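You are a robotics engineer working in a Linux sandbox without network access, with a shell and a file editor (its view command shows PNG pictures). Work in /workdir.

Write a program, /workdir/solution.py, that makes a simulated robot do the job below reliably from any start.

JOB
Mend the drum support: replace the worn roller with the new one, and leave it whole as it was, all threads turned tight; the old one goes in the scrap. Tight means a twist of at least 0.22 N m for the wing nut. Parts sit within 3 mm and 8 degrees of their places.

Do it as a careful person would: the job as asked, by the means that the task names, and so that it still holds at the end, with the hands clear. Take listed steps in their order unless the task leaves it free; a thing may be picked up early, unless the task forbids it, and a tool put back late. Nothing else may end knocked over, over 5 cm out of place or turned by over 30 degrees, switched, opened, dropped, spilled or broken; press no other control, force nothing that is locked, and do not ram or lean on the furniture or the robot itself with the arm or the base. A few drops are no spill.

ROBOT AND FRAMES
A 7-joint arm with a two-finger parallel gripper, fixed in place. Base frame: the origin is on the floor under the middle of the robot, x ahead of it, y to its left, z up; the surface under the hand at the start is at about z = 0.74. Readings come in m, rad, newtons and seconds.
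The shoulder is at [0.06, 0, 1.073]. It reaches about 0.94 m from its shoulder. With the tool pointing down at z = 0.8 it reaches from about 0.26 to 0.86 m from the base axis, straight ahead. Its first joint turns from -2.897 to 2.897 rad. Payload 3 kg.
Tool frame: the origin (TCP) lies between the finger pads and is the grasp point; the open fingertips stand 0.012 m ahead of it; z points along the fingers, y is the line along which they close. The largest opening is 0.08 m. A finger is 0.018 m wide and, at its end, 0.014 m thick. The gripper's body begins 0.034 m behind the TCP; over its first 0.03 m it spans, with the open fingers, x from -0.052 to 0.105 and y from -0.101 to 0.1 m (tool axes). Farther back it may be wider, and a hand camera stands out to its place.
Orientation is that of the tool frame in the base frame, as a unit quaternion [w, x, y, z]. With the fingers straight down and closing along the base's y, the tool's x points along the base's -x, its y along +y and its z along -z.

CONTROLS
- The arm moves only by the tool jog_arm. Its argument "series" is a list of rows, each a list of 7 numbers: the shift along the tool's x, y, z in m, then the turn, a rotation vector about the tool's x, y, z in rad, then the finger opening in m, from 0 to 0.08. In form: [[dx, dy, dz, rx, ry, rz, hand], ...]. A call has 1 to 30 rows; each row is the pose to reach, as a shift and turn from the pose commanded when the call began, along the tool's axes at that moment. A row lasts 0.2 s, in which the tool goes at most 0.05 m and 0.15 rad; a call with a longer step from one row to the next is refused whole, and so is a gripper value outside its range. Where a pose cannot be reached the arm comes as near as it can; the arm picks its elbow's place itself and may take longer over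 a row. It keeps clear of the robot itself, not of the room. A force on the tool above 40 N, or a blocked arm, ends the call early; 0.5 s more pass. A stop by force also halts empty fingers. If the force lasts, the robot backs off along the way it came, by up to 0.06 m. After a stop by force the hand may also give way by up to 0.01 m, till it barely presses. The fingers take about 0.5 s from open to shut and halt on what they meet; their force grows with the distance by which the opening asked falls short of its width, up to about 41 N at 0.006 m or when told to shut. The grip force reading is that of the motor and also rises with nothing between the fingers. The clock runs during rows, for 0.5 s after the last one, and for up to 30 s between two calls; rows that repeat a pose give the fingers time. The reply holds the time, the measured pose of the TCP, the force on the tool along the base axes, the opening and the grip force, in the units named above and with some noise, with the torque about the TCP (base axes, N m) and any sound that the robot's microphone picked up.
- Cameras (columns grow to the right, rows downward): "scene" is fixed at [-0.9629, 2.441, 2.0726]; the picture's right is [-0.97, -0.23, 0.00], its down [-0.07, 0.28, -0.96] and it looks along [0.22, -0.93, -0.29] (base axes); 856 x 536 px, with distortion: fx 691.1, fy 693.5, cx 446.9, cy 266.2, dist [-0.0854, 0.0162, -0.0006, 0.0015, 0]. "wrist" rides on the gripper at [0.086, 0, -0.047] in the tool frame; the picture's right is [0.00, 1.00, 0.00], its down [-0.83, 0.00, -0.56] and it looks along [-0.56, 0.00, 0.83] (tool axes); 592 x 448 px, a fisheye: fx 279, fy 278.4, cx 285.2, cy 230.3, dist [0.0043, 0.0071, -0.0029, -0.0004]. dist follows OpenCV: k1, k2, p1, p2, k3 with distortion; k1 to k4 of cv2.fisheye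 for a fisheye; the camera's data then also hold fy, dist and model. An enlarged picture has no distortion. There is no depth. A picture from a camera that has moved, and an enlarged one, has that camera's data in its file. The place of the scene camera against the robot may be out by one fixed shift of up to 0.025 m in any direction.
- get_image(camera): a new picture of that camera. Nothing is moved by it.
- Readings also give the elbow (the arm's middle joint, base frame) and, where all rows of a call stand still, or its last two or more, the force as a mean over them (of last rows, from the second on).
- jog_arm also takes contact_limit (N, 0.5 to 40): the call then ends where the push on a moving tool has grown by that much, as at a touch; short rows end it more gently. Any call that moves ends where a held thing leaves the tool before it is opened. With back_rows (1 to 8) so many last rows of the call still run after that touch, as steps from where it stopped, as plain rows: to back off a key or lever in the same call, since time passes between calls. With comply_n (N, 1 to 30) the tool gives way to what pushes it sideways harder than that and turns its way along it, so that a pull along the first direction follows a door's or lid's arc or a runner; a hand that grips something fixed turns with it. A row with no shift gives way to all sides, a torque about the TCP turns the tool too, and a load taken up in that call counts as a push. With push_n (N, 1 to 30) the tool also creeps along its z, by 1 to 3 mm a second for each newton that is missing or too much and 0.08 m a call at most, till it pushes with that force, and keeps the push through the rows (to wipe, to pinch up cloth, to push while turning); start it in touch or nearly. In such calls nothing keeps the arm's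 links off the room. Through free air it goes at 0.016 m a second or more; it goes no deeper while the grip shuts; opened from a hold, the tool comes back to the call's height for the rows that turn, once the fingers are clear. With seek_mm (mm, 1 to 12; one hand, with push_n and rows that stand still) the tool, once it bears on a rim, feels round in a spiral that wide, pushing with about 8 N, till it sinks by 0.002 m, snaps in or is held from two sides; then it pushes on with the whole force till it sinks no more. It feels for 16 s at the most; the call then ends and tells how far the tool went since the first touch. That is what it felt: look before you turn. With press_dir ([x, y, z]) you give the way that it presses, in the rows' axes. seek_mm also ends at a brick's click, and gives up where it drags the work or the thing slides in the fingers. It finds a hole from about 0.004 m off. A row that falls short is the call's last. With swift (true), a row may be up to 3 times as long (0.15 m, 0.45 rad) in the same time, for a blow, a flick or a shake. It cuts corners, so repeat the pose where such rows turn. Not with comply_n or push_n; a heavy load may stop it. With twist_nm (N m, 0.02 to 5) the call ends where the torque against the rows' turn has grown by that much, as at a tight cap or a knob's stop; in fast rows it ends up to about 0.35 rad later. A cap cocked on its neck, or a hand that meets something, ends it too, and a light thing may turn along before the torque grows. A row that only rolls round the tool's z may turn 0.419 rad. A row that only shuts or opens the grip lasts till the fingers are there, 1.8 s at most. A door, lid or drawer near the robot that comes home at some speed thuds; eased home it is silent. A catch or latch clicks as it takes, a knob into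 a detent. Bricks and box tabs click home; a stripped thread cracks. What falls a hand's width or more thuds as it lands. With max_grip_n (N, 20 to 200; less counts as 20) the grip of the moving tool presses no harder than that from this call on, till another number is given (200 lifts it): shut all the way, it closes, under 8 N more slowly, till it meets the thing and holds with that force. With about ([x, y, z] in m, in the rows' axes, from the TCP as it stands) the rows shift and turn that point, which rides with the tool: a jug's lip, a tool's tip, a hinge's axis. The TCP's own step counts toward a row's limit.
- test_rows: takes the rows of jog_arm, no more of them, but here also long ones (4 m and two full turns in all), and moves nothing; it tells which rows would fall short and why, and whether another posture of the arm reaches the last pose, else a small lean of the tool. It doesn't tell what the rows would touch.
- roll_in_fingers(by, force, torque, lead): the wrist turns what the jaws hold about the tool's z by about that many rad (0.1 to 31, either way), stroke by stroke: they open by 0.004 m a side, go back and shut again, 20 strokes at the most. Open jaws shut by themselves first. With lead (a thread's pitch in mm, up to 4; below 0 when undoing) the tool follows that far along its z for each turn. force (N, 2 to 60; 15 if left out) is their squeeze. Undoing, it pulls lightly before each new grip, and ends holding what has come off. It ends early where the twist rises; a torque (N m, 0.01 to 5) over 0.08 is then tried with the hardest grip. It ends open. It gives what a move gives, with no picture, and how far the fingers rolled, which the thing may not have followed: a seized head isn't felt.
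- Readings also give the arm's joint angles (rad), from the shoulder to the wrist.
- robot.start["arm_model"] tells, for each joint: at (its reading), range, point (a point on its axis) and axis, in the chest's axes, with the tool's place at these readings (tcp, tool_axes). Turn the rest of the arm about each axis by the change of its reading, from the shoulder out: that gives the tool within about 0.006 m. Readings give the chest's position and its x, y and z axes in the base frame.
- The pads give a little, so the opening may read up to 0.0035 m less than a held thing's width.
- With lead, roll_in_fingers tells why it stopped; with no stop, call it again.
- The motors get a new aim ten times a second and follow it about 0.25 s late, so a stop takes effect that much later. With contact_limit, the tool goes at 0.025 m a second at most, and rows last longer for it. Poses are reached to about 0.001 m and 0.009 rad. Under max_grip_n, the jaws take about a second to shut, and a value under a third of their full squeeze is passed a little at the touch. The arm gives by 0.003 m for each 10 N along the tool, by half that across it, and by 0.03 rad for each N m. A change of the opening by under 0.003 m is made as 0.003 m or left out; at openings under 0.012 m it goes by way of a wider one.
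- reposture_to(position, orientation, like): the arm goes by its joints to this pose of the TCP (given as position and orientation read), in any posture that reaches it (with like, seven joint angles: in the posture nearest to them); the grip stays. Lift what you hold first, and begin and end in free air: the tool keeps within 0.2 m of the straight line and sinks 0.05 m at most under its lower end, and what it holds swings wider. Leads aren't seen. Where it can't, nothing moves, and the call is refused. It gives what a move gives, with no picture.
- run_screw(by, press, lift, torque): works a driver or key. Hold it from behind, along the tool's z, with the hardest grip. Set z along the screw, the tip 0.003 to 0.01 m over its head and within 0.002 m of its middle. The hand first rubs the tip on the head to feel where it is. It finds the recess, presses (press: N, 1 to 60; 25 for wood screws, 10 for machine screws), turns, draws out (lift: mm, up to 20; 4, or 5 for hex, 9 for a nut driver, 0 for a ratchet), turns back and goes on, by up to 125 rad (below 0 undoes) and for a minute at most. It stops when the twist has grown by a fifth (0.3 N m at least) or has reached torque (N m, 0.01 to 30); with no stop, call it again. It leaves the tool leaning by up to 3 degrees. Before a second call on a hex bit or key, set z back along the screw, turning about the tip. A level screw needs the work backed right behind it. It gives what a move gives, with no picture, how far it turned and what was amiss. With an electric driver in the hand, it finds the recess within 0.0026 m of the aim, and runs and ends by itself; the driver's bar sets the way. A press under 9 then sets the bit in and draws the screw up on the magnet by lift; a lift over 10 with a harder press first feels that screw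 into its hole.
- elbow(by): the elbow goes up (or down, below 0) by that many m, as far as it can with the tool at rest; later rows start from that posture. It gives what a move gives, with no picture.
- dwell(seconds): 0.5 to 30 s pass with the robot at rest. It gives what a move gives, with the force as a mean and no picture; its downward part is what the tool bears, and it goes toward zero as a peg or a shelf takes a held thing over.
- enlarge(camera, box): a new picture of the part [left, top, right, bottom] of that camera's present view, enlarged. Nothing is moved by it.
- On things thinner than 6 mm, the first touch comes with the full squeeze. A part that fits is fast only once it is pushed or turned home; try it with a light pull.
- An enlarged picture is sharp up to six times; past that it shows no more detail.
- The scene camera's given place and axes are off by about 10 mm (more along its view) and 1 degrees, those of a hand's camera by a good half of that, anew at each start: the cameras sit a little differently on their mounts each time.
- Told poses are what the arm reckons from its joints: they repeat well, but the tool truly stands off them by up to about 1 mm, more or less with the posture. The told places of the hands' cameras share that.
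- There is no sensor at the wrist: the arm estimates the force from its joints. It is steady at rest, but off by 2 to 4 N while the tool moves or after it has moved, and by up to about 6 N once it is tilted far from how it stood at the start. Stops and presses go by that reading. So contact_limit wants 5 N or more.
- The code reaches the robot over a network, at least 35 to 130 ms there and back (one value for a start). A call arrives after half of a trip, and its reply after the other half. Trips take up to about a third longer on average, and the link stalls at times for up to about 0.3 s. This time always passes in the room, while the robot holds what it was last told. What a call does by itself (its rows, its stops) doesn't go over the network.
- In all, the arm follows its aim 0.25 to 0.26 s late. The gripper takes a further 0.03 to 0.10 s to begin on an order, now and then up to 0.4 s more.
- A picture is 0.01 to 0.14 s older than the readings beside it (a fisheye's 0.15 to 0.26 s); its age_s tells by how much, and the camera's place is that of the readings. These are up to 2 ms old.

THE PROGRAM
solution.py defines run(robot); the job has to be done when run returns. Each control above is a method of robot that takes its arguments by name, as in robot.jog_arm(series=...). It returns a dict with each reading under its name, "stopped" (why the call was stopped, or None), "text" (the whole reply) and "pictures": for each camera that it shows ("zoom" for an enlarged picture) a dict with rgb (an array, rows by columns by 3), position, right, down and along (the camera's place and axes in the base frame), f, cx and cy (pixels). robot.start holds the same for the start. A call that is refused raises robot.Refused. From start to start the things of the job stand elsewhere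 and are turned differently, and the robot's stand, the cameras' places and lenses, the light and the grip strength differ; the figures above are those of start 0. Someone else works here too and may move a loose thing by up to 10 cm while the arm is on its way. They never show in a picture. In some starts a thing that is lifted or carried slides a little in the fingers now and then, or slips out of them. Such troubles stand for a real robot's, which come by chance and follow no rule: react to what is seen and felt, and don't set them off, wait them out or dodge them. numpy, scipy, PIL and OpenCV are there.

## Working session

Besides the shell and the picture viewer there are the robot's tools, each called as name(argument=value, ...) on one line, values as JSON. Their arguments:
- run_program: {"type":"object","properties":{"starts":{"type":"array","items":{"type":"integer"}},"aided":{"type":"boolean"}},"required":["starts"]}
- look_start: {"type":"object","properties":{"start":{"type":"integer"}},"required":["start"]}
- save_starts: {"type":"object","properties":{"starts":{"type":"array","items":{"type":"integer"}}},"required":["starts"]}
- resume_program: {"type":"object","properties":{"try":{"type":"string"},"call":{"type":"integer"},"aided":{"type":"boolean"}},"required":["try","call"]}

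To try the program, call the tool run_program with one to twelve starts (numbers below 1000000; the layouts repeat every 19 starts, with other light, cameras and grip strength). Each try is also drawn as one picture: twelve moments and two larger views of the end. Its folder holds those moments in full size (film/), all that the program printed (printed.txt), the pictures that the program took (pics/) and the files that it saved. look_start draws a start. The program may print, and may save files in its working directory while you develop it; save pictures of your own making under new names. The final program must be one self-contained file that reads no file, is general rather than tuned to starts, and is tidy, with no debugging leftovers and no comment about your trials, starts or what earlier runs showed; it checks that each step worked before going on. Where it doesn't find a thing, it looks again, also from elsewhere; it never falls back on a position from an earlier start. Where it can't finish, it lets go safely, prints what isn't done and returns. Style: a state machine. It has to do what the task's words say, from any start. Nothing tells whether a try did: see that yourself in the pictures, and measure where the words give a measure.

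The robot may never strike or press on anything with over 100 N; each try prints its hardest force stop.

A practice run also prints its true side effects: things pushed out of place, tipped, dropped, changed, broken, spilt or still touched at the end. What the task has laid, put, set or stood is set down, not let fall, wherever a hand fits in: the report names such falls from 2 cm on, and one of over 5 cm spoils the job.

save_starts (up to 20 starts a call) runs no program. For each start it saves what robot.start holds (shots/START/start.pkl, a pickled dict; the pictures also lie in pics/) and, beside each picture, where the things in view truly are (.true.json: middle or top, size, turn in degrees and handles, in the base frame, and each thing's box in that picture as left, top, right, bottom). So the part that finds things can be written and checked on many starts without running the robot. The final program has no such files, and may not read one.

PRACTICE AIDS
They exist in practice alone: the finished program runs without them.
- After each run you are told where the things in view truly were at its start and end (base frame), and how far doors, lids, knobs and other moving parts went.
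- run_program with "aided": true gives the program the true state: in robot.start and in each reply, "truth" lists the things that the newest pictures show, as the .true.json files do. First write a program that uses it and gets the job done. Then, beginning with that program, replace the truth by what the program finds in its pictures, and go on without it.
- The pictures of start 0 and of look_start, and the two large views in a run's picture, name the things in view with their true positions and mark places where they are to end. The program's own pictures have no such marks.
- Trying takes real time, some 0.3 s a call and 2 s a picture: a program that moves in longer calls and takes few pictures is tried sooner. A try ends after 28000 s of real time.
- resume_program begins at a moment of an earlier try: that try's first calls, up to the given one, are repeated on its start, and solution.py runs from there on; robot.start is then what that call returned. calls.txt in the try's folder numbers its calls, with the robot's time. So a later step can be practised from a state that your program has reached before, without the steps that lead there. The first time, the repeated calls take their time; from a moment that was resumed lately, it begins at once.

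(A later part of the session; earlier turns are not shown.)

```bash
cd /workdir && cat src/4_arm.py src/5_scene.py
```

```text
# ---------------------------------------------------------------- arm and camera

SHOULDER = np.array([0.06, 0.0, 1.073])
DOWN = pose(turn=(0, math.pi, 0))
FINGERTIPS = 0.012
WIDEST = 0.08
EMPTY = 0.001
WRIST_RANGE = (-108 * DEG, 198 * DEG)
CLEAR_HEIGHT = TABLE + 0.11
STIFFNESS = 2100.0  # N/m, along the tool


class Mishap(Exception):
    """A step has gone wrong; it is tried again after a new look."""


class GiveUp(Exception):
    """The job cannot be finished."""


def bearing(point):
    return math.atan2(point[1] - SHOULDER[1], point[0] - SHOULDER[0])


def tool_pose(position, heading, pitch=0.0):
    """Fingers down, with the camera behind them on this heading; a pitch above zero raises the camera."""
    return flat(position, heading) @ DOWN @ pose(turn=(0, pitch, 0))


def backed(tool, distance):
    return tool @ pose(-distance * UP)


def lean_and_heading(tool):
    """The tool's lean from straight down, and its heading counted within the wrist's range."""
    lean = swing(-UP, tool[:3, 2])
    middle = bearing(tool[:3, 3]) + 45 * DEG
    return lean, middle + wrap(yaw_of(pose(turn=-lean) @ tool @ DOWN) - middle)


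def wrist_turn(tool):
    return lean_and_heading(tool)[1] - bearing(tool[:3, 3])


def reachable(tool):
    wrist = tool[:3, 3] - 0.21 * tool[:3, 2] - SHOULDER
    outward = tool[:2, 2] @ unit(wrist[:2])
    return (np.linalg.norm(wrist[:2]) > 0.24 and np.linalg.norm(wrist) < 0.79
            and outward < 1.2 * apart(tool[:3, 3], SHOULDER) - 0.2 and WRIST_RANGE[0] < wrist_turn(tool) < WRIST_RANGE[1])


class Arm:
    """Moves the tool to poses in the base frame, keeping track of the pose last commanded."""

    def __init__(self, robot):
        self.robot = robot
        self.read(robot.start)
        self.aim = self.pose
        self.opening = self.gripped = WIDEST
        self.holding = False
        self.idle_force = self.force

    def read(self, reply):
        w, x, y, z = reply["orientation"]
        self.pose = pose(reply["position"], Rotation.from_quat([x, y, z, w]).as_rotvec())
        self.gap = reply["finger_gap"]
        self.force = np.array(reply["force"])
        self.twist = reply["wrist_torque"][2]
        self.shoulder_roll = reply["joint angles"][2]
        self.text = reply["text"]

    @property
    def push(self):
        """How much harder the tool bears down than it did in free air."""
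        return self.force[2] - self.idle_force[2]

    def jog(self, path, **options):
        """One call through these poses; tells whether it ran without a stop."""
        rows, turn = [], np.zeros(3)
        for T in path:
            step = inv(self.aim) @ T
            before, turn = turn, rotvec(step)
            if turn @ before < -4:
                turn = turn - 2 * math.pi * unit(turn)
            rows.append([float(value) for value in (*step[:3, 3], *turn, self.opening)])
        reply = self.robot.jog_arm(series=rows, **options)
        self.read(reply)
        stop = reply["stopped"] or ""
        self.aim = self.pose if stop or "out of reach" in self.text or "push_n" in options else path[-1]
        if self.holding and (self.gap < EMPTY or "left the tool" in stop or stop and self.gap < self.gripped - 4 * MM):
            self.holding = False
            raise Mishap("it has slipped out of the fingers")
        if stop and not options:
            raise Mishap("the arm has met something")
        return not stop

    def move(self, goal, step=0.04, turn_step=0.14, **options):
        """Straight to the goal; tells whether it got there without a stop."""
        (lean, heading), (last_lean, last_heading) = lean_and_heading(self.aim), lean_and_heading(goal)
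        start, way = self.aim[:3, 3], goal[:3, 3] - self.aim[:3, 3]
        turn = np.linalg.norm(last_lean - lean) + abs(last_heading - heading)
        count = math.ceil(max(np.linalg.norm(way) / step, turn / turn_step) - 1e-3)
        path = [pose(start + way * share, lean + (last_lean - lean) * share)
                @ tool_pose((0, 0, 0), heading + (last_heading - heading) * share)
                for share in np.linspace(0, 1, count + 1)[1:]]
        return all(self.jog(path[k:k + 24], **options) for k in range(0, count, 24))

    def travel(self, goal, height=CLEAR_HEIGHT):
        """Up, over at no less than this height, and down; slowly with something in the fingers."""
        step = 0.015 if self.holding else 0.04
        self.move(at_height(self.aim, max(height, self.aim[2, 3])), step)
        if abs(self.shoulder_roll) > 1.4 and not self.holding:
            self.untwist()
        self.move(at_height(goal, max(height, goal[2, 3])), step)
        self.aim = self.pose if self.miss(self.aim) > 1 * MM else self.aim
        self.move(goal, step)

    def untwist(self):
        """Brings a shoulder that has crept round back to its plain posture, high above the table."""
        heading = bearing(self.aim[:3, 3])
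        ready = tool_pose(SHOULDER + 0.45 * spun(heading)[:3, 0], heading)
        self.move(ready)
        x, y, z, w = Rotation.from_matrix(ready[:3, :3]).as_quat().tolist()
        with contextlib.suppress(self.robot.Refused):
            self.read(self.robot.reposture_to(position=ready[:3, 3].tolist(), orientation=[w, x, y, z],
                                              like=[heading, -0.1, 0, 2.1, 0, 1.1, 0]))
        self.aim = self.pose

    def miss(self, goal):
        return np.linalg.norm(self.pose[:3, 3] - goal[:3, 3]) + 0.1 * np.linalg.norm(rotvec(inv(self.pose) @ goal))

    def settle(self, goal):
        """Goes to a near goal in free air and corrects what is left."""
        self.move(goal, step=0.01)
        if self.miss(goal) > 1.2 * MM:
            self.aim = self.pose
            self.move(goal, step=0.01)
        self.idle_force = self.force

    def lower(self, goal):
        """Gently to the goal, or till the tool touches something; tells how far above it that is."""
        for _ in range(4):
            before = self.pose[2, 3]
            if self.move(goal, step=1.6 * MM, contact_limit=6) or before - self.pose[2, 3] < 0.7 * MM:
                break
        return self.pose[2, 3] - goal[2, 3]

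    def press(self, newtons, **options):
        self.jog([self.aim] * 12, push_n=newtons, **options)

    def ease(self):
        """Takes the push off whatever the tool bears on."""
        for _ in range(3):
            if self.push < 4:
                break
            self.jog([shifted(self.aim, UP * min(0.012, (self.push - 1) / STIFFNESS))])
        self.aim = self.pose

    def set_fingers(self, opening):
        self.opening, self.holding = opening, False
        self.jog([self.aim])

    def shut_fingers(self):
        """Shuts the fingers slowly, and once more if the first touch has stopped them."""
        self.opening = 0
        if not self.jog([self.aim], max_grip_n=100):
            self.jog([self.aim])
        self.gripped = self.gap

    def roll(self, heading, turn_step=0.4, **options):
        """Turns the upright tool on the spot; tells whether it got there without a stop."""
        return self.move(tool_pose(self.aim[:3, 3], heading), turn_step=turn_step, **options)

    def comes_up(self):
        """Whether the gripped thing follows a light pull."""
        start, height = self.aim, self.pose[2, 3]
        self.move(shifted(start, 4 * MM * UP))
        if self.pose[2, 3] - height > 2.5 * MM:
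            return True
        self.move(start)
        return False

    def resisting_twist(self):
        """The twist on the gripped thing: the reading, less that with the fingers open for a moment."""
        twists = []
        for _ in range(4):
            self.jog([self.aim] * 2)
            twists.append(self.twist)
        self.set_fingers(self.gap + 0.01)
        idle = self.twist
        self.shut_fingers()
        return np.mean(twists) - idle


class Camera:
    """The hand camera; error is its true pose in the told one, once that has been measured."""

    def __init__(self, arm):
        self.arm = arm
        self.error = np.eye(4)
        self.lens = View(arm.robot.start["pictures"]["wrist"], self.error)
        self.mount = inv(arm.pose) @ self.lens.told

    def take(self, target=None, radius=None):
        """A picture once the arm is at rest, enlarged round the target if a radius is given."""
        arm = self.arm
        time.sleep(0.5)
        if radius is None:
            reply = arm.robot.get_image(camera="wrist")
        else:
            self.lens.told, self.lens.error = arm.pose @ self.mount, self.error
            size = np.array(self.lens.rgb.shape[1::-1])
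            middle = self.lens.project(target).clip(30, size - 30)
            half = max(50, radius / MM * self.lens.scale(target))
            corners = np.array([middle - half, middle + half]).clip(0, size)
            reply = arm.robot.enlarge(camera="wrist", box=[int(c) for c in corners.ravel()])
        view = View(reply["pictures"]["wrist" if radius is None else "zoom"], self.error)
        arm.pose = view.told @ inv(self.mount)
        view.fingers = [(hand(round(arm.gap / MM)), arm.pose)]
        return view

    def stand(self, target, turn, height, back):
        """The tool pose with the camera this high over the target and this far before it, or as near as it gets."""
        tool = tool_pose(target + height * UP, bearing(target) + turn)
        tool = shifted(tool, back * tool[:3, 0] - tool[:3, :3] @ self.mount[:3, 3])
        tool = at_height(tool, max(tool[2, 3], CLEAR_HEIGHT))
        out, way = apart(tool[:3, 3], SHOULDER), flat((0, 0, 0), bearing(tool[:3, 3]))[:3, 0]
        farthest = math.sqrt(0.77 ** 2 - (tool[2, 3] + 0.21 - SHOULDER[2]) ** 2)
        return shifted(tool, way * (np.clip(out, 0.28, farthest) - out))


def covered(view, points, shapes):
    """Which points of a grid lie behind or just beside the shapes."""
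    behind = hidden(points.reshape(-1, 3), view.eye, shapes).reshape(points.shape[:2])
    return cv2.dilate(np.uint8(behind), np.ones((5, 5))) > 0


def changes(before, after, centre, known):
    """(strength, place) of the spots in which two views from one place differ, apart from known shapes."""
    points = grid(centre, np.arange(-0.5, 0.5, 0.002))
    pictures = [np.log(sample(view.smooth, view.project(points))) for view in (before, after)]
    details = [picture - cv2.GaussianBlur(picture, (0, 0), 5) for picture in pictures]
    around = np.ones((3, 3))
    change = sum(np.maximum(0, np.maximum(a - cv2.dilate(b, around), cv2.erode(b, around) - a))
                 for a, b in (details, details[::-1])).max(2)
    change *= after.shows(after.project(points)) & ~covered(after, points, known + before.fingers + after.fingers)
    change = cv2.GaussianBlur(change, (0, 0), 3)
    peaks = (change == cv2.dilate(change, np.ones((31, 31)))) & (change > 0.08)
    return list(zip(change[peaks], points[peaks]))


class TableMap:
    """How far each place is from anything on the table but the known things; below zero within it."""

    CELL = 0.004
    HALF = 0.5

    def __init__(self, view, plate, known):
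        self.centre = plate[:3, 3]
        points = grid(self.centre, np.arange(-self.HALF, self.HALF, self.CELL))
        pixels = view.project(points)
        colour = cv2.GaussianBlur(sample(view.smooth, pixels), (0, 0), 1)
        colour /= colour.sum(2, keepdims=True)
        before_plate = (abs(apply(inv(plate), points)[..., :2] - (-0.11, 0)) < (0.05, 0.15)).all(2)
        bare = np.linalg.norm(colour - np.median(colour[before_plate], 0), axis=2) < 0.01
        taken = ~(bare & view.shows(pixels) | covered(view, points, known))
        taken = cv2.morphologyEx(np.uint8(taken), cv2.MORPH_OPEN, np.ones((3, 3)))
        self.cells = self.CELL * (cv2.distanceTransform(1 - taken, cv2.DIST_L2, 5)
                                  - cv2.distanceTransform(taken, cv2.DIST_L2, 5))

    def room(self, points):
        index = np.round((points - self.centre + self.HALF) / self.CELL).astype(int).clip(0, len(self.cells) - 1)
        return self.cells[index[..., 0], index[..., 1]]

    def overlap(self, bodies):
        """How far the bodies may reach down into unknown things, which are taken to rise from their borders."""
        points = np.vstack([apply(T, shape.points[::3]) for shape, T in bodies])
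        tops = np.interp(-self.room(points), (0, 0.015, 0.17), (0, 0.06, 0.3))
        return max(0.0, (TABLE + tops - points[:, 2]).max())


# ---------------------------------------------------------------- what is where

SUPPORT = [(PLATE, np.eye(4))] + [(shape, at @ SEATS[shape]) for at in STATIONS for shape in (ROLLER, BRACE)]
STACK = [(POSTS, np.eye(4)), (ROLLER, SEATS[ROLLER]), (BRACE, SEATS[BRACE])]
STACK_LEVELS = [0.012, 0.024, 0.036, 0.045, 0.053, 0.062]
MEASURING_LOOKS = [(0, 0.17, 0.07), (90, 0.15, 0.03), (90, 0.11, 0.13), (0, 0.11, 0.13), (-90, 0.15, 0.03),
                   (-90, 0.11, 0.11)]


def distinct(peaks, count):
    """The first poses of a search that differ from each other."""
    poses = []
    for _, T in peaks:
        if all(np.linalg.norm(T[:3, 3] - other[:3, 3]) > 0.008 or (T[:3, :3] * other[:3, :3]).sum() < 2.8
               for other in poses):
            poses.append(T)
            if len(poses) == count:
                break
    return poses


def warmth(view, shape, T, others):
    """How much redder than green the picture is just within the edges of a shape."""
    points = np.vstack([shape.middle, shape.points[view.edges(shape, T, others)]])
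    red, green, _ = sample(view.rgb, view.project(apply(T, 0.9 * points + 0.1 * shape.middle))[None])[0].T + 10.0
    return float(np.median((red - green) / (red + green)))


class Scene:
    """Finds the support and the loose things, and keeps what is known of them."""

    def __init__(self, camera):
        self.camera = camera
        self.worn, self.new = roller("worn roller", (0.07, 1)), roller("new roller", (-1, 0.07))
        self.clip, self.brace, self.nut, self.tray = clip(), brace(), wing_nut(), scrap_tray()
        self.things = [self.worn, self.new, self.clip, self.brace, self.nut, self.tray]
        self.plate = self.station = self.table = self.first_view = None
        self.worn_side, self.neutral = 0, 0.0
        self.fixed = []

    def others(self, thing=None):
        """All known shapes but this thing's, with their poses."""
        return self.fixed + [(other.shape, other.pose) for other in self.things if not (other is thing or other.lost)]

    def look(self, target, turn, height, back, radius=None):
        tool = self.camera.stand(target, turn, height, back)
        if self.table is not None:
            tool = shifted(tool, self.table.overlap(hand_at(tool, WIDEST)) * UP)
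        self.camera.arm.travel(tool)
        return self.camera.take(target, radius)

    def overlook(self, plate):
        return self.look(plate[:3, 3], 0, 0.38, 0.23)

    def find_support(self, heading):
        """Looks for the support on this heading, and for the side on which its roller is worn."""
        way = spun(heading)[:3, 0]
        self.camera.arm.travel(tool_pose(0.55 * way + 1.08 * UP, heading, -0.3))
        turns = [spun(yaw * DEG) for yaw in range(0, 360, 3)]
        starts = [shifted(T, 0.6 * way + TABLE * UP) for T in turns]
        for guess in distinct(search(self.camera.take(), SUPPORT, starts, 0.42, 0.005), 3):
            view = self.look(guess[:3, 3], 0, 0.36, 0.12)
            for T in distinct(search(view, SUPPORT, [shifted(T, guess[:3, 3]) for T in turns], 0.2, 0.003), 1):
                view = self.camera.take(T[:3, 3], 0.18)
                T, share = refine([view], SUPPORT, T, ROUGH, (), (8, 6, 4, 2, 1))
                braces = [(BRACE, T @ at @ SEATS[BRACE]) for at in STATIONS]
                warm = [warmth(view, ROLLER, T @ at @ SEATS[ROLLER], braces) for at in STATIONS]
                if share > FAIR_SHARE and abs(warm[0] - warm[1]) > 0.04:
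                    self.worn_side, self.neutral = int(np.argmax(warm)), min(warm)
                    self.station = flat(at_height(T, TABLE)[:3, 3], yaw_of(T)) @ STATIONS[self.worn_side]
                    return True
        return False

    def measure_station(self):
        """Measures the worn roller's station and the camera's mounting together, from several sides."""
        middle = np.array([0.015, 0, 0.05])
        rough = np.array([*apply(self.station, middle)[:2], 0, 0, 0])
        views, seen = [], []
        rows, values = [np.hstack([np.zeros((3, 2)), np.diag([0.3, 0.3, 0.1])])], [np.zeros(3)]
        for turn, height, back in MEASURING_LOOKS:
            target = np.array([*rough[:2], TABLE + middle[2]])
            view = self.look(target, turn * DEG, height, back, 0.065)
            starts = [flat(target - view.told[:3, :3] @ rough[2:] + rise * UP, yaw_of(self.station) + yaw * DEG)
                      @ pose(-middle) for rise in (0, -0.008, 0.008, -0.018, 0.018) for yaw in (-3, 0, 3)]
            fits = [refine([view], STACK, T, ROUGH, (), (4, 2.5, 1.5, 0.8))
                    for T in distinct(search(view, STACK, starts, 0.03, MM), 4)]
            T, share = max(fits, key=lambda f: f[1], default=(None, 0))
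            if share > GOOD_SHARE:
                views.append(view)
                seen.append(T)
                rows.append(np.hstack([np.eye(3)[:, :2], -view.told[:3, :3]]))
                values.append(apply(T, middle) - target[2] * UP)
                rough = np.linalg.lstsq(np.vstack(rows), np.concatenate(values), rcond=None)[0]
        if len(views) < 4:
            return False
        yaw = np.angle(sum(np.exp(1j * yaw_of(T)) for T in seen))

        def station(x):
            return flat(np.array([*rough[:2], TABLE]) + x[6:9], yaw + x[9]) @ pose(-middle * (1, 1, 0))

        def layout(x):
            for view in views:
                view.error = pose(rough[2:] + x[:3], x[3:6])
            return [(shape, station(x) @ T) for shape, T in STACK]

        x, shares = fit(views, layout, [5 * MM] * 3 + [0.7 * DEG] * 3 + [5 * MM, 5 * MM, 0.3 * MM, 2 * DEG],
                        (), (3, 2.5, 1.5, 0.8, 0.5))
        if np.median(shares) < 0.45:
            return False
        self.camera.error, self.station = pose(rough[2:] + x[:3], x[3:6]), station(x)
        self.plate = self.station @ inv(STATIONS[self.worn_side])
        sound = self.plate @ STATIONS[1 - self.worn_side]
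        self.fixed = [(PLATE, self.plate), (POSTS, self.station), (POSTS, sound)]
        self.fixed += [(shape, sound @ T) for shape, T in SEATS.items()]
        for part in (self.worn, self.clip, self.brace, self.nut):
            part.pose, part.lost = self.station @ SEATS[part.shape], False
        return True

    def map_table(self):
        view = self.overlook(self.plate)
        self.table = TableMap(view, self.plate, self.others())
        self.first_view = self.first_view or view
        return view

    def look_for(self, thing, *where):
        view = self.look(*where)
        if thing.lost:
            view.ignore(self.others(thing))
        return view

    def solids(self, thing):
        """The other shapes that neither pass through the thing, nor bear it, nor may lie in it."""
        others = self.fixed if thing is self.tray else self.others(thing)
        return [(shape, T) for shape, T in others if shape not in (POSTS, PLATE, TRAY)]

    def plausible(self, thing, view, T):
        """Whether the thing's colour is right, and the place is near and not that of something else."""
        solids = self.solids(thing)
        return (thing.warmth[0] < warmth(view, thing.shape, T, self.others(thing)) - self.neutral < thing.warmth[1]
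                and self.table.room(T[:3, 3]) > -thing.shape.radius - 0.01 and apart(T[:3, 3], SHOULDER) < 0.9
                and all(apart(T[:3, 3], where[:3, 3]) > 0.02 for shape, where in solids if shape is thing.shape)
                and clearance([(thing.shape, T)], solids) > -4 * MM)

    def borne(self, thing, T):
        """Whether the thing would rest on the table or on something known."""
        height = lowest(thing.shape, T) - TABLE
        return abs(height) < 4 * MM or height > 0 and clearance([(thing.shape, T)], self.others(thing)) < 3 * MM

    def matches(self, thing, view, starts, radius, cell, tries, standing=False, least=FAIR_SHARE):
        """(share, pose) of the places at which the thing fits the view, the best first."""
        others = self.others(thing)
        spread = STANDING if standing or thing is self.tray else LOOSE
        peaks = search(view, thing.alone, starts, radius, cell, others if radius < 0.02 else ())[:3000]
        middles = np.array([apply(T, thing.shape.middle) for _, T in peaks]).reshape(-1, 3)
        in_sight = ~hidden(middles, view.eye, self.solids(thing))
        found = []
        for T in distinct(itertools.compress(peaks, in_sight), tries):
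            T, share = refine([view], thing.alone, T, spread, others, (max(2.5, 2 * cell / MM), 2, 1.2, 0.6))
            if share > least and self.plausible(thing, view, T):
                found.append((share, T))
        return sorted(found, key=lambda f: -f[0])

    def confirm(self, thing, guess):
        """The share of the thing's edges found in close looks near the guess, and its pose.

        A part has to fit two looks at once, which tells its height; the tray stands on the table.
        """
        middle, radius = apply(guess, thing.shape.middle), thing.shape.radius + 0.025
        height = max(0.15, 2.2 * thing.shape.radius)
        turns = thing.yaws(thing.rests[0][1] * DEG) if tilt_of(guess) < 10 * DEG else (-0.15, 0, 0.15)
        starts = [turned(guess, yaw * UP) for yaw in turns]
        others = self.others(thing)
        views, best, most = [], None, 0
        for turn, back in ((0, 0.05), (90 * DEG, 0.08), (-90 * DEG, 0.08)):
            view = self.look_for(thing, middle, turn, height * (0.85 if turn else 1), back, radius)
            for first, T in views:
                sight = unit(apply(T, thing.shape.middle) - first.eye)
                deeper = [shifted(T, sight * depth * MM) for depth in range(-18, 19, 3)]
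                for T in distinct(search(view, thing.alone, deeper, 2 * MM, MM, others), 2):
                    T, share = refine([first, view], thing.alone, T, LOOSE, others, (3, 2, 1.2, 0.8, 0.5))
                    if 0.3 < share < 0.75 and tilt_of(T) > 3 * DEG:
                        T, share = polish([first, view], thing.alone, T, share, others)
                    if share > most and self.borne(thing, T):
                        best, most = T, share
            if most > thing.enough:
                break
            found = self.matches(thing, view, starts, 0.015, MM, 5)[:1]
            if found and thing is self.tray:
                return found[0]
            views += [(view, T) for _, T in found]
            if turn and not views:
                break
        return most, best

    def look_round(self, thing, place, reach, turn=0.0):
        """Poses at which the thing may lie within reach of a place, on the table or up on the shaft."""
        view = self.look_for(thing, place, turn, 0.13 + reach, 0.04, reach + thing.shape.radius + 0.01)
        shaft, close = self.station[:3, 3], reach < 0.08
        found = self.matches(thing, view, thing.resting(place, [TABLE + 2 * MM], close), reach, MM, 60)
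        if apart(place, shaft) < reach + 0.03:
            starts = thing.resting(shaft, np.add(STACK_LEVELS, TABLE)) + thing.resting(shaft, [TABLE + 0.03], close)
            found += self.matches(thing, view, starts, 0.05, MM, 30)
        return distinct(sorted(found, key=lambda f: -f[0]), 2)

    def changed_spots(self, view, near):
        """Places where the table looks other than at first, the plainest and nearest first."""
        loose = [(thing.shape, thing.pose) for thing in self.things if not (thing.lost or thing is self.tray)]
        spots = changes(self.first_view, view, self.plate[:3, 3], loose)
        spots.sort(key=lambda spot: -spot[0] / (0.15 + apart(spot[1], near)))
        return [place for _, place in spots if self.table.room(place) > -0.04]

    def sightings(self, thing):
        """Poses at which the thing may lie: where it is expected, where the table has changed, or anywhere."""
        if thing.pose is not None:
            yield thing.pose
        thing.lost = True
        view = self.map_table()
        last = self.station[:3, 3] if thing.pose is None else np.array([*thing.middle[:2], TABLE])
        spots = [] if thing.pose is None else self.changed_spots(view, last)
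        for turn in (0, 90 * DEG, -90 * DEG, 180 * DEG):
            for place in spots[:2 if turn else 4]:
                yield from self.look_round(thing, place, 1.2 * thing.shape.radius, turn)
            if not turn:
                anywhere = thing.resting(self.plate[:3, 3], [TABLE])
                yield from distinct(self.matches(thing, view, anywhere, 0.45, 3 * MM, 40), 3)
            yield from self.look_round(thing, last, 0.07, turn)
        places = grid(last, np.arange(-2, 3) * 0.16).reshape(-1, 3)
        for place in sorted(places, key=lambda place: apart(place, last)):
            if self.table.room(place) > -0.02 and 0.25 < apart(place, SHOULDER) < 0.85:
                yield from self.look_round(thing, place, 0.1, 70 * DEG)

    def locate(self, thing):
        """Finds the thing: at the first sure sighting, or else at the best of all."""
        best, most = None, FAIR_SHARE
        for guess in self.sightings(thing):
            share, T = self.confirm(thing, guess)
            if share > most:
                best, most = T, share
            if most > thing.enough:
                break
        if best is None:
            raise GiveUp(f"the {thing.name} cannot be found")
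        searched = thing.lost
        self.note(thing, best)
        if searched:
            self.map_table()

    def note(self, thing, T):
        """Takes a measured pose over; a thing seen on its seat or flat on the table is put exactly there."""
        if thing.pose is not None:
            T = thing.like(T, thing.pose)
        thing.pose, thing.lost = T, False
        if self.seated(thing):
            seat = self.station @ SEATS[thing.shape]
            thing.pose = seat if thing is self.brace else flat(seat[:3, 3], yaw_of(T))
        elif self.on_table(thing):
            thing.pose = at_height(levelled(T), TABLE)

    def lose(self, part, T):
        """Expects a part that has left the fingers at T to be back on the shaft, or upright on the table below."""
        seat = (self.station @ SEATS[part.shape])[:3, 3]
        place = seat if apart(T[:3, 3], seat) < 0.05 else (*T[:2, 3], TABLE)
        part.pose, part.lost = flat(place, yaw_of(levelled(T))), True

    def seated(self, part):
        return (part.shape in SEATS and tilt_of(part.pose) < 6 * DEG
                and np.linalg.norm(part.pose[:3, 3] - (self.station @ SEATS[part.shape])[:3, 3]) < 2.8 * MM)

    def on_table(self, thing):
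        return (tilt_of(thing.pose) < 6 * DEG and abs(thing.pose[2, 3] - TABLE) < 3 * MM
                and clearance([(thing.shape, shifted(thing.pose, -2 * MM * UP))], self.others(thing)) > 0)

    def in_tray(self, part):
        middle = apply(inv(self.tray.pose), part.middle)
        return abs(middle[:2]).max() < 0.05 and lowest(part.shape, part.pose) < TABLE + 0.008

    def on_stud(self, part):
        return apart(part.pose[:3, 3], self.station[:3, 3]) < 4 * MM and tilt_of(part.pose) < 12 * DEG

    def post_through(self, part):
        """The middle of the hole by which the part hangs on a post, if it does."""
        tops = apply(self.station, [(0, 0, 0.066), (0.05, 0, 0.058)])
        holes = apply(part.pose, [(x, 0, MM) for x in ((-0.025, 0.025) if part is self.brace else (0,))])
        return next((hole for hole in holes for top in tops if apart(hole, top) < 3 * MM and hole[2] < top[2]), None)

    def free_places(self, part):
        """Places on the bare table with room to stand a part, the handiest first."""
        places = grid(self.station[:3, 3], np.arange(-0.4, 0.4, 0.02)).reshape(-1, 3)
        out = np.linalg.norm(places[:, :2] - SHOULDER[:2], axis=1)
        free = (self.table.room(places) > 0.07) & (out > 0.36) & (out < 0.72)
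        for shape, T in self.others(part):
            free &= shape.distance(apply(inv(T), places + 2 * MM * UP)) > 0.07
        effort = np.linalg.norm(places - self.station[:3, 3], axis=1) + 0.5 * out
        return places[free][np.argsort(effort[free])]
```

```bash
cd /workdir && cat src/6_job.py
```

```text
# ---------------------------------------------------------------- choosing how to hold and place

TIP_CLEARANCE = 2.8 * MM
PAD_WIDTH = 0.018
NO_HOLD = 25
STEEPEST = 55 * DEG


@dataclass
class Grip:
    """The tool's pose in the frame of the part it holds, and the part's width there."""
    shape: Shape
    tool: np.ndarray
    width: float
    opening: float
    regular: bool = True
    firm: bool = True

    @property
    def level_pitch(self):
        """The tool's pitch at which the part is most nearly upright."""
        up = self.tool[2, :3]
        return math.atan2(up[0], -up[2])

    def standing(self):
        """A cost for the tilt and the fall with which the part is best stood down, and the pitch for it."""
        pitches = np.clip(self.level_pitch + np.arange(-180, 180, 3) * DEG, -STEEPEST, STEEPEST)
        ups = np.array([np.sin(pitches), 0 * pitches, -np.cos(pitches)])
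        part, fingers, camera = ((points @ ups).min(0) for points in (
            apply(inv(self.tool), self.shape.corners), hand(0).corners, CAMERA_BOX.corners))
        fall = np.maximum(0, part - np.minimum(fingers, camera - 5 * MM))
        costs = 5 * np.arccos(np.clip(self.tool[2, :3] @ ups, -1, 1)) + fall / (3 * MM)
        return costs.min(), pitches[costs.argmin()]

    def carrying(self, place, heading, pitch):
        """The tool pose that has the part's middle over the place, and the part or the fingers down on it."""
        tool = tool_pose((0, 0, 0), heading, pitch)
        part = tool @ inv(self.tool)
        low = min(lowest(self.shape, part), lowest(hand(0), tool))
        return shifted(tool, place - apply(part, self.shape.middle) * (1, 1, 0) - low * UP)


def awkwardness(scene, part, tool, grip):
    """A cost for coming down to this pose and working the fingers; infinite if that cannot be done."""
    bodies = hand_at(tool, grip.opening)
    if not reachable(tool) or min(lowest(shape, T) for shape, T in bodies) < TABLE - MM:
        return math.inf
    room = math.inf
    for back, opening in ((0, grip.opening), (0, grip.width), (0.015, grip.opening), (0.035, grip.opening)):
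        room = min(room, clearance(hand_at(backed(tool, back), opening), scene.others(part)))
        if room < 0.6 * MM:
            return math.inf
    return 1.5 * max(0.0, 1 - room / 0.01) + 15 * scene.table.overlap(bodies)


def easiest(scene, part, options):
    """Of the (cost, tool pose, grip, result) options, the result that is cheapest with its awkwardness."""
    best, least = None, math.inf
    options = [(cost + 0.3 * abs(wrist_turn(tool)), tool, *rest) for cost, tool, *rest in options]
    for cost, tool, grip, result in sorted(options, key=lambda option: option[0]):
        if cost >= least:
            break
        cost += awkwardness(scene, part, tool, grip)
        if cost < least:
            best, least = result, cost
    return best


def regular_grips(part, floor):
    """The ways to take an upright part by its holds so that it can go onto the shaft."""
    for hold, side in itertools.product(part.holds, (1, -1)):
        closing = side * part.pose[:3, :3] @ hold.closing
        tips = apply(part.pose, np.multiply(hold.middle, MM))
        tips[2] = max(tips[2], floor + TIP_CLEARANCE)
        tool = tool_pose(tips + FINGERTIPS * UP, math.atan2(closing[1], closing[0]) - 90 * DEG)
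        grip = Grip(part.shape, inv(part.pose) @ tool, hold.width, min(WIDEST, hold.width + 0.02))
        at_seat = [reachable(T @ grip.tool) for T in part.seats()]
        if any(at_seat):
            cost = 0.8 * (not at_seat[0] and part.shape is not ROLLER) + 0.02 * math.hypot(*hold.middle[:2])
            yield cost, tool, grip, grip


def pinch(points):
    """The pads' hold on these points of the tool frame: its shakiness, middle and width, and the opening needed."""
    within = np.minimum(PAD_WIDTH / 2 - abs(points[:, 0]), FINGERTIPS - points[:, 2])
    sure, maybe = within > 1.2 * MM, within > -1.2 * MM
    width = np.ptp(points[sure, 1]) if sure.any() else 0
    if width < 3 * MM:
        return None
    middle = points[sure, 1].min() + width / 2
    opening = 2 * abs(points[within > -2.5 * MM, 1] - middle).max() + 0.008
    left, right = (sure & (outward > outward[maybe].max() - 0.4 * MM) for outward in (-points[:, 1], points[:, 1]))
    if not (left.any() and right.any()):
        return NO_HOLD + 0.03 / (width + MM), middle, width, opening
    skew = cdist(points[left, ::2], points[right, ::2]).min()
    bite = min(within[left].sum(), within[right].sum())
    return min(0.7 * skew / MM, 6) + 2 / (1 + bite / (6 * MM)) + (width < 0.006), middle, width, opening


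def makeshift_grips(part, floor, widths_tried):
    """The ways to pinch a part however it lies, to take it to a free place and stand it up there."""
    points = apply(part.pose, part.shape.points)
    axis = min(part.pose[:3, :2].T, key=lambda axis: abs(axis[2]))
    for turn, pitch in itertools.product(range(0, 360, 10), (0, -10, 10, -20, 20, 35, 50)):
        heading = math.atan2(axis[1], axis[0]) + turn * DEG
        central = backed(tool_pose(part.middle, heading, pitch * DEG), FINGERTIPS)
        central = shifted(central, (floor - lowest(hand(0), central)) * UP)
        if not reachable(central):
            continue
        local = apply(inv(central), points)
        for along, rise in itertools.product(np.linspace(-1, 1, 15), (0.8, 4.6, 8.5, 13, 19)):
            shift = along * part.shape.radius * spun(heading)[:3, 0] + rise * MM * UP
            hold = pinch(local - shift @ central[:3, :3])
            if hold and hold[-1] <= WIDEST:
                shakiness, middle, width, opening = hold
                tool = shifted(central, shift) @ pose((0, middle, 0))
                grip = Grip(part.shape, inv(part.pose) @ tool, width, opening, False, shakiness < NO_HOLD)
                cost = shakiness + grip.standing()[0] + abs(pitch * DEG) + 0.4 * abs(along)
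                yield cost + sum(abs(width - tried) < 2 * MM for tried in widths_tried), tool, grip, grip


# ---------------------------------------------------------------- the state machine

THREAD_PITCH = 1 * MM
THREAD_LENGTH = 6 * MM
TIGHTENING_TURN = 34 * DEG
TIGHT_TWIST = 0.42
STROKE = (-80 * DEG, 100 * DEG)
PAST_WINGS = 0.05
TRIES = 12


class State(Enum):
    SURVEY = auto()
    MEASURE = auto()
    NEXT_STEP = auto()
    CHECK = auto()
    PICK = auto()
    UNSCREW = auto()
    LIFT = auto()
    PARK = auto()
    SCRAP = auto()
    SEAT = auto()
    SNAP = auto()
    TIGHTEN = auto()
    RELEASE = auto()
    FINISH = auto()
    END = auto()


class Job:
    """Each state is the method of its name, which returns the next state."""

    def __init__(self, robot):
        self.robot = robot
        self.arm = Arm(robot)
        self.camera = Camera(self.arm)
        self.scene = scene = Scene(self.camera)
        self.steps = [(scene.nut, State.PARK), (scene.brace, State.PARK), (scene.clip, State.PARK),
                      (scene.worn, State.SCRAP), (scene.new, State.SEAT), (scene.clip, State.SEAT),
                      (scene.brace, State.SEAT), (scene.nut, State.SEAT), (scene.worn, State.SCRAP)]
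        self.headings = [22 * DEG, -25 * DEG, 70 * DEG, 10 * DEG]
        self.grip = None
        self.widths_tried, self.mishaps = [], 0

    @property
    def part(self):
        return self.steps[0][0]

    @property
    def goal(self):
        return self.steps[0][1]

    def run(self):
        state = State.SURVEY
        try:
            while state is not State.END:
                try:
                    state = getattr(self, state.name.lower())()
                except Mishap as mishap:
                    state = self.recover(mishap)
        except (GiveUp, Mishap, self.robot.Refused) as reason:
            self.give_up(reason)

    def survey(self):
        while self.headings:
            if self.scene.find_support(self.headings.pop(0)):
                return State.MEASURE
        raise GiveUp("the drum support with its worn roller cannot be found")

    def measure(self):
        if not self.scene.measure_station():
            return State.SURVEY
        self.scene.locate(self.scene.tray)
        self.scene.locate(self.scene.new)
        return State.NEXT_STEP

    def next_step(self):
        if not self.steps:
            return State.FINISH
        self.widths_tried, self.mishaps = [], 0
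        if self.goal is State.PARK:
            self.scene.map_table()
        return State.CHECK

    def check(self):
        """Looks where the step's part is: the step is done, or the part has to be picked up."""
        scene, part = self.scene, self.part
        scene.locate(part)
        if self.goal is State.SCRAP and not scene.seated(part):
            scene.locate(scene.tray)
        if part.seat is None:
            part.seat = part.pose if scene.seated(part) else scene.station @ SEATS[part.shape]
        if {State.PARK: scene.on_table(part),
                State.SCRAP: scene.in_tray(part),
                State.SEAT: scene.seated(part) and part.fast}[self.goal]:
            self.steps.pop(0)
            return State.NEXT_STEP
        if len(self.widths_tried) >= TRIES:
            raise GiveUp(f"the {part.name} will not go where it should")
        return State.PICK

    def pick(self):
        arm, scene, part = self.arm, self.scene, self.part
        threaded = part is scene.nut and scene.on_stud(part)
        floor = highest(BRACE, scene.brace.pose) if threaded else max(TABLE, lowest(part.shape, part.pose))
        upright = threaded or tilt_of(part.pose) < 4 * DEG
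        self.grip = grip = (upright and easiest(scene, part, regular_grips(part, floor))
                            or easiest(scene, part, makeshift_grips(part, floor, self.widths_tried)))
        if grip is None:
            raise GiveUp(f"the hand cannot get at the {part.name}")
        self.widths_tried.append(grip.width)
        arm.opening = grip.opening
        arm.travel(backed(part.pose @ grip.tool, 0.035))
        if not scene.seated(part):
            view = self.camera.take(part.middle, part.shape.radius + 0.02)
            least = GOOD_SHARE if scene.on_table(part) else 0.35
            found = scene.matches(part, view, [part.pose], 0.006, MM, 2, standing=True, least=least)
            if not found:
                raise Mishap("it is not where it was")
            part.pose = part.like(found[0][1], part.pose)
        tool = part.pose @ grip.tool
        arm.settle(backed(tool, 0.022 if grip.regular else 0.03))
        if arm.lower(tool) > 2.5 * MM:
            raise Mishap("the fingers have landed on something")
        arm.ease()
        arm.shut_fingers()
        if not grip.firm:
            raise Mishap("it could only be nudged")
        if arm.gap < EMPTY or grip.regular and abs(arm.gap + 1.5 * MM - grip.width) > 4.5 * MM:
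            raise Mishap("the fingers have not closed on it properly")
        return State.UNSCREW if threaded else State.LIFT

    def stroke_ends(self):
        return np.add(STROKE, bearing(self.scene.station[:3, 3]))

    def regrip_nut(self, heading, height):
        arm = self.arm
        arm.set_fingers(PAST_WINGS)
        arm.move(at_height(arm.aim, height + 5 * MM))
        arm.roll(heading)
        arm.settle(tool_pose((*self.scene.station[:2, 3], height), heading))
        arm.shut_fingers()
        if arm.gap < 0.007:
            raise Mishap("it is not on the stud")

    def unscrew(self):
        """Turns the nut by half turns till it follows a light pull."""
        arm, nut = self.arm, self.part
        first, last = self.stroke_ends()
        height, seat = arm.aim[2, 3], (self.scene.station @ SEATS[NUT])[2, 3]
        risen = nut.pose[2, 3] - seat
        while risen < THREAD_LENGTH - 1.5 * MM or not arm.comes_up():
            if risen > THREAD_LENGTH + 4 * MM:
                raise Mishap("it does not come off")
            risen += (last - lean_and_heading(arm.aim)[1]) / (2 * math.pi) * THREAD_PITCH
            arm.roll(last)
            self.regrip_nut(first, height)
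        self.grip.tool = shifted(self.grip.tool, (nut.pose[2, 3] - seat - THREAD_LENGTH) * UP)
        return State.LIFT

    def lift(self):
        arm, part = self.arm, self.part
        arm.holding = part.lost = True
        part.fast = part.shape not in (CLIP, NUT)
        if self.grip.regular:
            arm.move(shifted(arm.aim, 0.02 * UP), step=3 * MM)
            return self.goal
        post = self.scene.post_through(part)
        if post is None:
            arm.move(shifted(arm.aim, self.way_out()), step=3 * MM)
        else:
            face = part.pose[:3, 2] * np.sign(part.pose[2, 2])
            arm.move(pose(post, swing(face, UP)) @ shifted(arm.aim, -post), step=MM, turn_step=0.04)
            arm.move(shifted(arm.aim, 0.02 * UP), step=3 * MM)
        return State.PARK

    def way_out(self):
        """The shift, straight up or slanted, that lifts a fallen part best clear of what is beside it."""
        bodies = [(self.part.shape, self.part.pose)] + hand_at(self.arm.aim, self.grip.width)
        others = self.scene.others(self.part)

        def room(way):
            return min(clearance([(shape, shifted(T, way * share)) for shape, T in bodies], others)
                       for share in (0.25, 0.5, 0.75, 1))

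        ways = [0.02 * UP + out * level(angle) for out in (0.012, 0.03) for angle in range(0, 360, 45)]
        return 0.02 * UP if room(0.02 * UP) > -0.5 * MM else max(ways, key=room)

    def carry(self, tool):
        """Takes the held part to this tool pose, just clear of what lies along the way."""
        arm, shape = self.arm, self.part.shape
        way = np.linspace(arm.pose[:3, 3], tool[:3, 3], 20)
        tops = [highest(other, T) for other, T in self.scene.others() if other is not PLATE
                and min(apart(point, apply(T, other.middle)) for point in way) < other.radius + 0.07]
        hang = max(T[2, 3] - lowest(shape, T @ inv(self.grip.tool)) for T in (arm.pose, tool))
        arm.travel(tool, max([TABLE + 0.035] + tops) + 0.008 + max(hang, 0.015))

    def see_grip(self):
        """Measures how the part sits in the fingers now."""
        arm, part = self.arm, self.part
        view = self.camera.take(apply(arm.pose @ inv(self.grip.tool), part.shape.middle), part.shape.radius + 0.012)
        held = arm.pose @ inv(self.grip.tool)
        spread = [2 * MM] * 3 + [3 * DEG] * 3
        fits = [refine([view], part.alone, shifted(held, -sunk * UP), spread) for sunk in (0, 4 * MM, 8 * MM)]
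        T, share = max(fits, key=lambda f: f[1])
        if share > 0.45:
            self.grip.tool = inv(T) @ arm.pose

    def set_down(self, tool):
        """Lowers the held part till it rests; tells whether that was where the tool pose has it."""
        arm = self.arm
        arm.settle(shifted(tool, 0.012 * UP))
        if arm.lower(shifted(tool, -6 * MM * UP)) < 0.014:
            return True
        arm.move(shifted(arm.aim, 0.03 * UP))
        return False

    def park(self):
        """Stands the part on a free place, as upright as the hand can lean."""
        scene, part, grip = self.scene, self.part, self.grip
        places = scene.free_places(part)
        while len(places):
            pitch = grip.standing()[1]
            options = [(0.05 * rank, grip.carrying(place, heading, pitch), grip, (place, heading))
                       for rank, place in enumerate(places[:80:2])
                       for heading in bearing(place) + np.arange(-90, 91, 45) * DEG]
            choice = easiest(scene, part, options)
            if choice is None:
                break
            self.carry(shifted(grip.carrying(*choice, pitch), 0.025 * UP))
            self.see_grip()
            if abs(grip.standing()[1] - pitch) > 4 * DEG:
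                pitch = grip.standing()[1]
            if self.set_down(grip.carrying(*choice, pitch)):
                return State.RELEASE
            places = places[np.linalg.norm(places - choice[0], axis=1) > 0.09]
        raise GiveUp(f"there is no room to put the {part.name} down")

    def tool_in_tray(self):
        grip, tray = replace(self.grip, opening=self.grip.width + 0.008), self.scene.tray.pose
        options = []
        for x, y, turn, pitch in itertools.product((0, -0.02, 0.02), (0, -0.02, 0.02), range(0, 360, 45),
                                                   (0, -4, -8, -12, -18)):
            tool = grip.carrying(apply(tray, (x, y, 0.004)), yaw_of(tray) + turn * DEG, pitch * DEG)
            options.append((10 * math.hypot(x, y) - 0.06 * pitch, tool, grip, tool))
        tool = easiest(self.scene, self.part, options)
        if tool is None:
            raise GiveUp("the hand cannot get into the scrap tray")
        return tool

    def scrap(self):
        scene, tray = self.scene, self.scene.tray
        self.carry(at_height(self.tool_in_tray(), CLEAR_HEIGHT))
        view = self.camera.take()
        view.fingers.append((ROLLER, self.arm.pose @ inv(self.grip.tool)))
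        found = scene.matches(tray, view, tray.resting(tray.middle, [TABLE]), 0.12, 2 * MM, 5)
        if found:
            scene.note(tray, found[0][1])
        else:
            scene.locate(tray)
        tool = self.tool_in_tray()
        self.carry(shifted(tool, 0.04 * UP))
        return State.RELEASE if self.set_down(tool) else State.PARK

    def seat_pose(self):
        """Where the part is to go onto the shaft: as it was, or else turned so that it looks the same."""
        scene, part, grip = self.scene, self.part, self.grip
        options = []
        for rank, T in enumerate(part.seats()):
            if part is scene.nut:
                T = T @ flat(THREAD_LENGTH * UP, TIGHTENING_TURN)
                cost = 5 * (wrist_turn(T @ grip.tool) < 10 * DEG)
            else:
                cost = 2 * (rank > 0 and part is not scene.new)
            options.append((cost, T @ grip.tool, grip, T))
        return easiest(scene, part, options)

    def seat(self):
        """Slides the part down the shaft, feeling for the way where it catches."""
        arm, part, grip = self.arm, self.part, self.grip
        place = self.seat_pose()
        if place is None:
            return State.PARK
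        over_stud = (highest(POSTS, self.scene.station) + 0.008 - place[2, 3]) * UP
        self.carry(shifted(place @ grip.tool, over_stud))
        if part.shape is ROLLER:
            place = flat(place[:3, 3], yaw_of(arm.pose @ inv(grip.tool)))
        self.see_grip()
        if abs(grip.level_pitch) > 7 * DEG:
            return State.PARK
        tool = tool_pose((0, 0, 0), lean_and_heading(place @ grip.tool)[1])
        tool = shifted(tool, place[:3, 3] - (tool @ inv(grip.tool))[:3, 3])
        arm.settle(shifted(tool, over_stud))
        arm.lower(shifted(tool, -3 * MM * UP))
        for _ in range(4):
            if arm.pose[2, 3] - tool[2, 3] < 3 * MM:
                return {CLIP: State.SNAP, NUT: State.TIGHTEN}.get(part.shape, State.RELEASE)
            arm.press(10, seek_mm=3)
        raise Mishap("it does not go onto the shaft")

    def snap(self):
        """Presses the clip into its groove."""
        arm = self.arm
        arm.press(29)
        heard = "snap" in arm.text
        arm.ease()
        if not heard and arm.comes_up():
            raise Mishap("it has not snapped in")
        self.part.fast = True
        return State.RELEASE

    def is_tight(self):
        """Turns on in small steps while the nut resists; tells whether it came to the full twist."""
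        arm, twists = self.arm, []
        while wrist_turn(arm.aim) > WRIST_RANGE[0] + 6 * DEG:
            arm.roll(lean_and_heading(arm.aim)[1] - 6 * DEG)
            twists.append(arm.resisting_twist())
            if sum(twists[-2:]) / 2 > TIGHT_TWIST and len(twists) > 1:
                return True
            if len(twists) > 2 and max(twists[-2:]) < 0.15:
                break
        return False

    def tighten(self):
        """Runs the nut down by half turns till it is tight."""
        arm, nut = self.arm, self.part
        first, last = self.stroke_ends()
        height = highest(BRACE, self.scene.brace.pose) + TIP_CLEARANCE + FINGERTIPS
        for stroke in range(20):
            while not arm.roll(first, 0.2, twist_nm=0.45):
                if self.is_tight():
                    nut.fast = True
                    return State.RELEASE
                if lean_and_heading(arm.aim)[1] < first:
                    break
            if stroke == 0 and arm.comes_up():
                arm.holding = True
                raise Mishap("it has not caught the thread")
            nut.pose, nut.lost = self.scene.station @ SEATS[NUT], False
            self.regrip_nut(lean_and_heading(arm.aim)[1] + math.pi, height)
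        raise Mishap("it does not get tight")

    def release(self):
        arm, part = self.arm, self.part
        arm.ease()
        if arm.holding:
            part.pose, part.lost = arm.pose @ inv(self.grip.tool), False
            if tilt_of(part.pose) > 10 * DEG:
                self.scene.lose(part, part.pose)
        arm.set_fingers(min(WIDEST, self.grip.width + 0.01))
        arm.move(shifted(arm.aim, 0.03 * UP), step=0.01)
        return State.CHECK

    def finish(self):
        self.withdraw()
        print("The new roller is fitted and made fast; the worn one is in the scrap tray.")
        return State.END

    def withdraw(self):
        self.arm.move(at_height(self.arm.aim, max(self.arm.aim[2, 3], TABLE + 0.28)))

    def recover(self, mishap):
        """Frees the hand after a mishap: a part that is still held is stood down and taken anew."""
        arm = self.arm
        if not self.steps:
            raise GiveUp(mishap)
        print(f"{self.part.name}: {mishap}")
        self.mishaps += 1
        if self.mishaps > TRIES:
            raise GiveUp(f"too much has gone wrong with the {self.part.name}")
        if self.scene.table is None:
            return State.SURVEY
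        if arm.holding:
            arm.ease()
            return State.PARK
        if self.part.lost and self.grip:
            self.scene.lose(self.part, arm.pose @ inv(self.grip.tool))
        arm.set_fingers(max(arm.opening, self.grip.opening if self.grip else 0))
        return State.CHECK

    def give_up(self, reason):
        """Lets go of what is held on the first thing below, and says what is left to do."""
        arm = self.arm
        try:
            if arm.holding:
                arm.lower(at_height(arm.aim, TABLE))
                arm.ease()
            arm.set_fingers(max(arm.opening, min(WIDEST, arm.gap + 0.01)))
            self.withdraw()
        except (Mishap, self.robot.Refused) as trouble:
            print(f"Could not withdraw: {trouble}")
        doing = {State.PARK: "taking off", State.SCRAP: "scrapping", State.SEAT: "fitting"}
        left = dict.fromkeys(f"{doing[goal]} the {part.name}" for part, goal in self.steps)
        print(f"Stopped, as {reason}. Not done: {'; '.join(left) or 'moving the hand clear'}.")


def run(robot):
    Job(robot).run()
```

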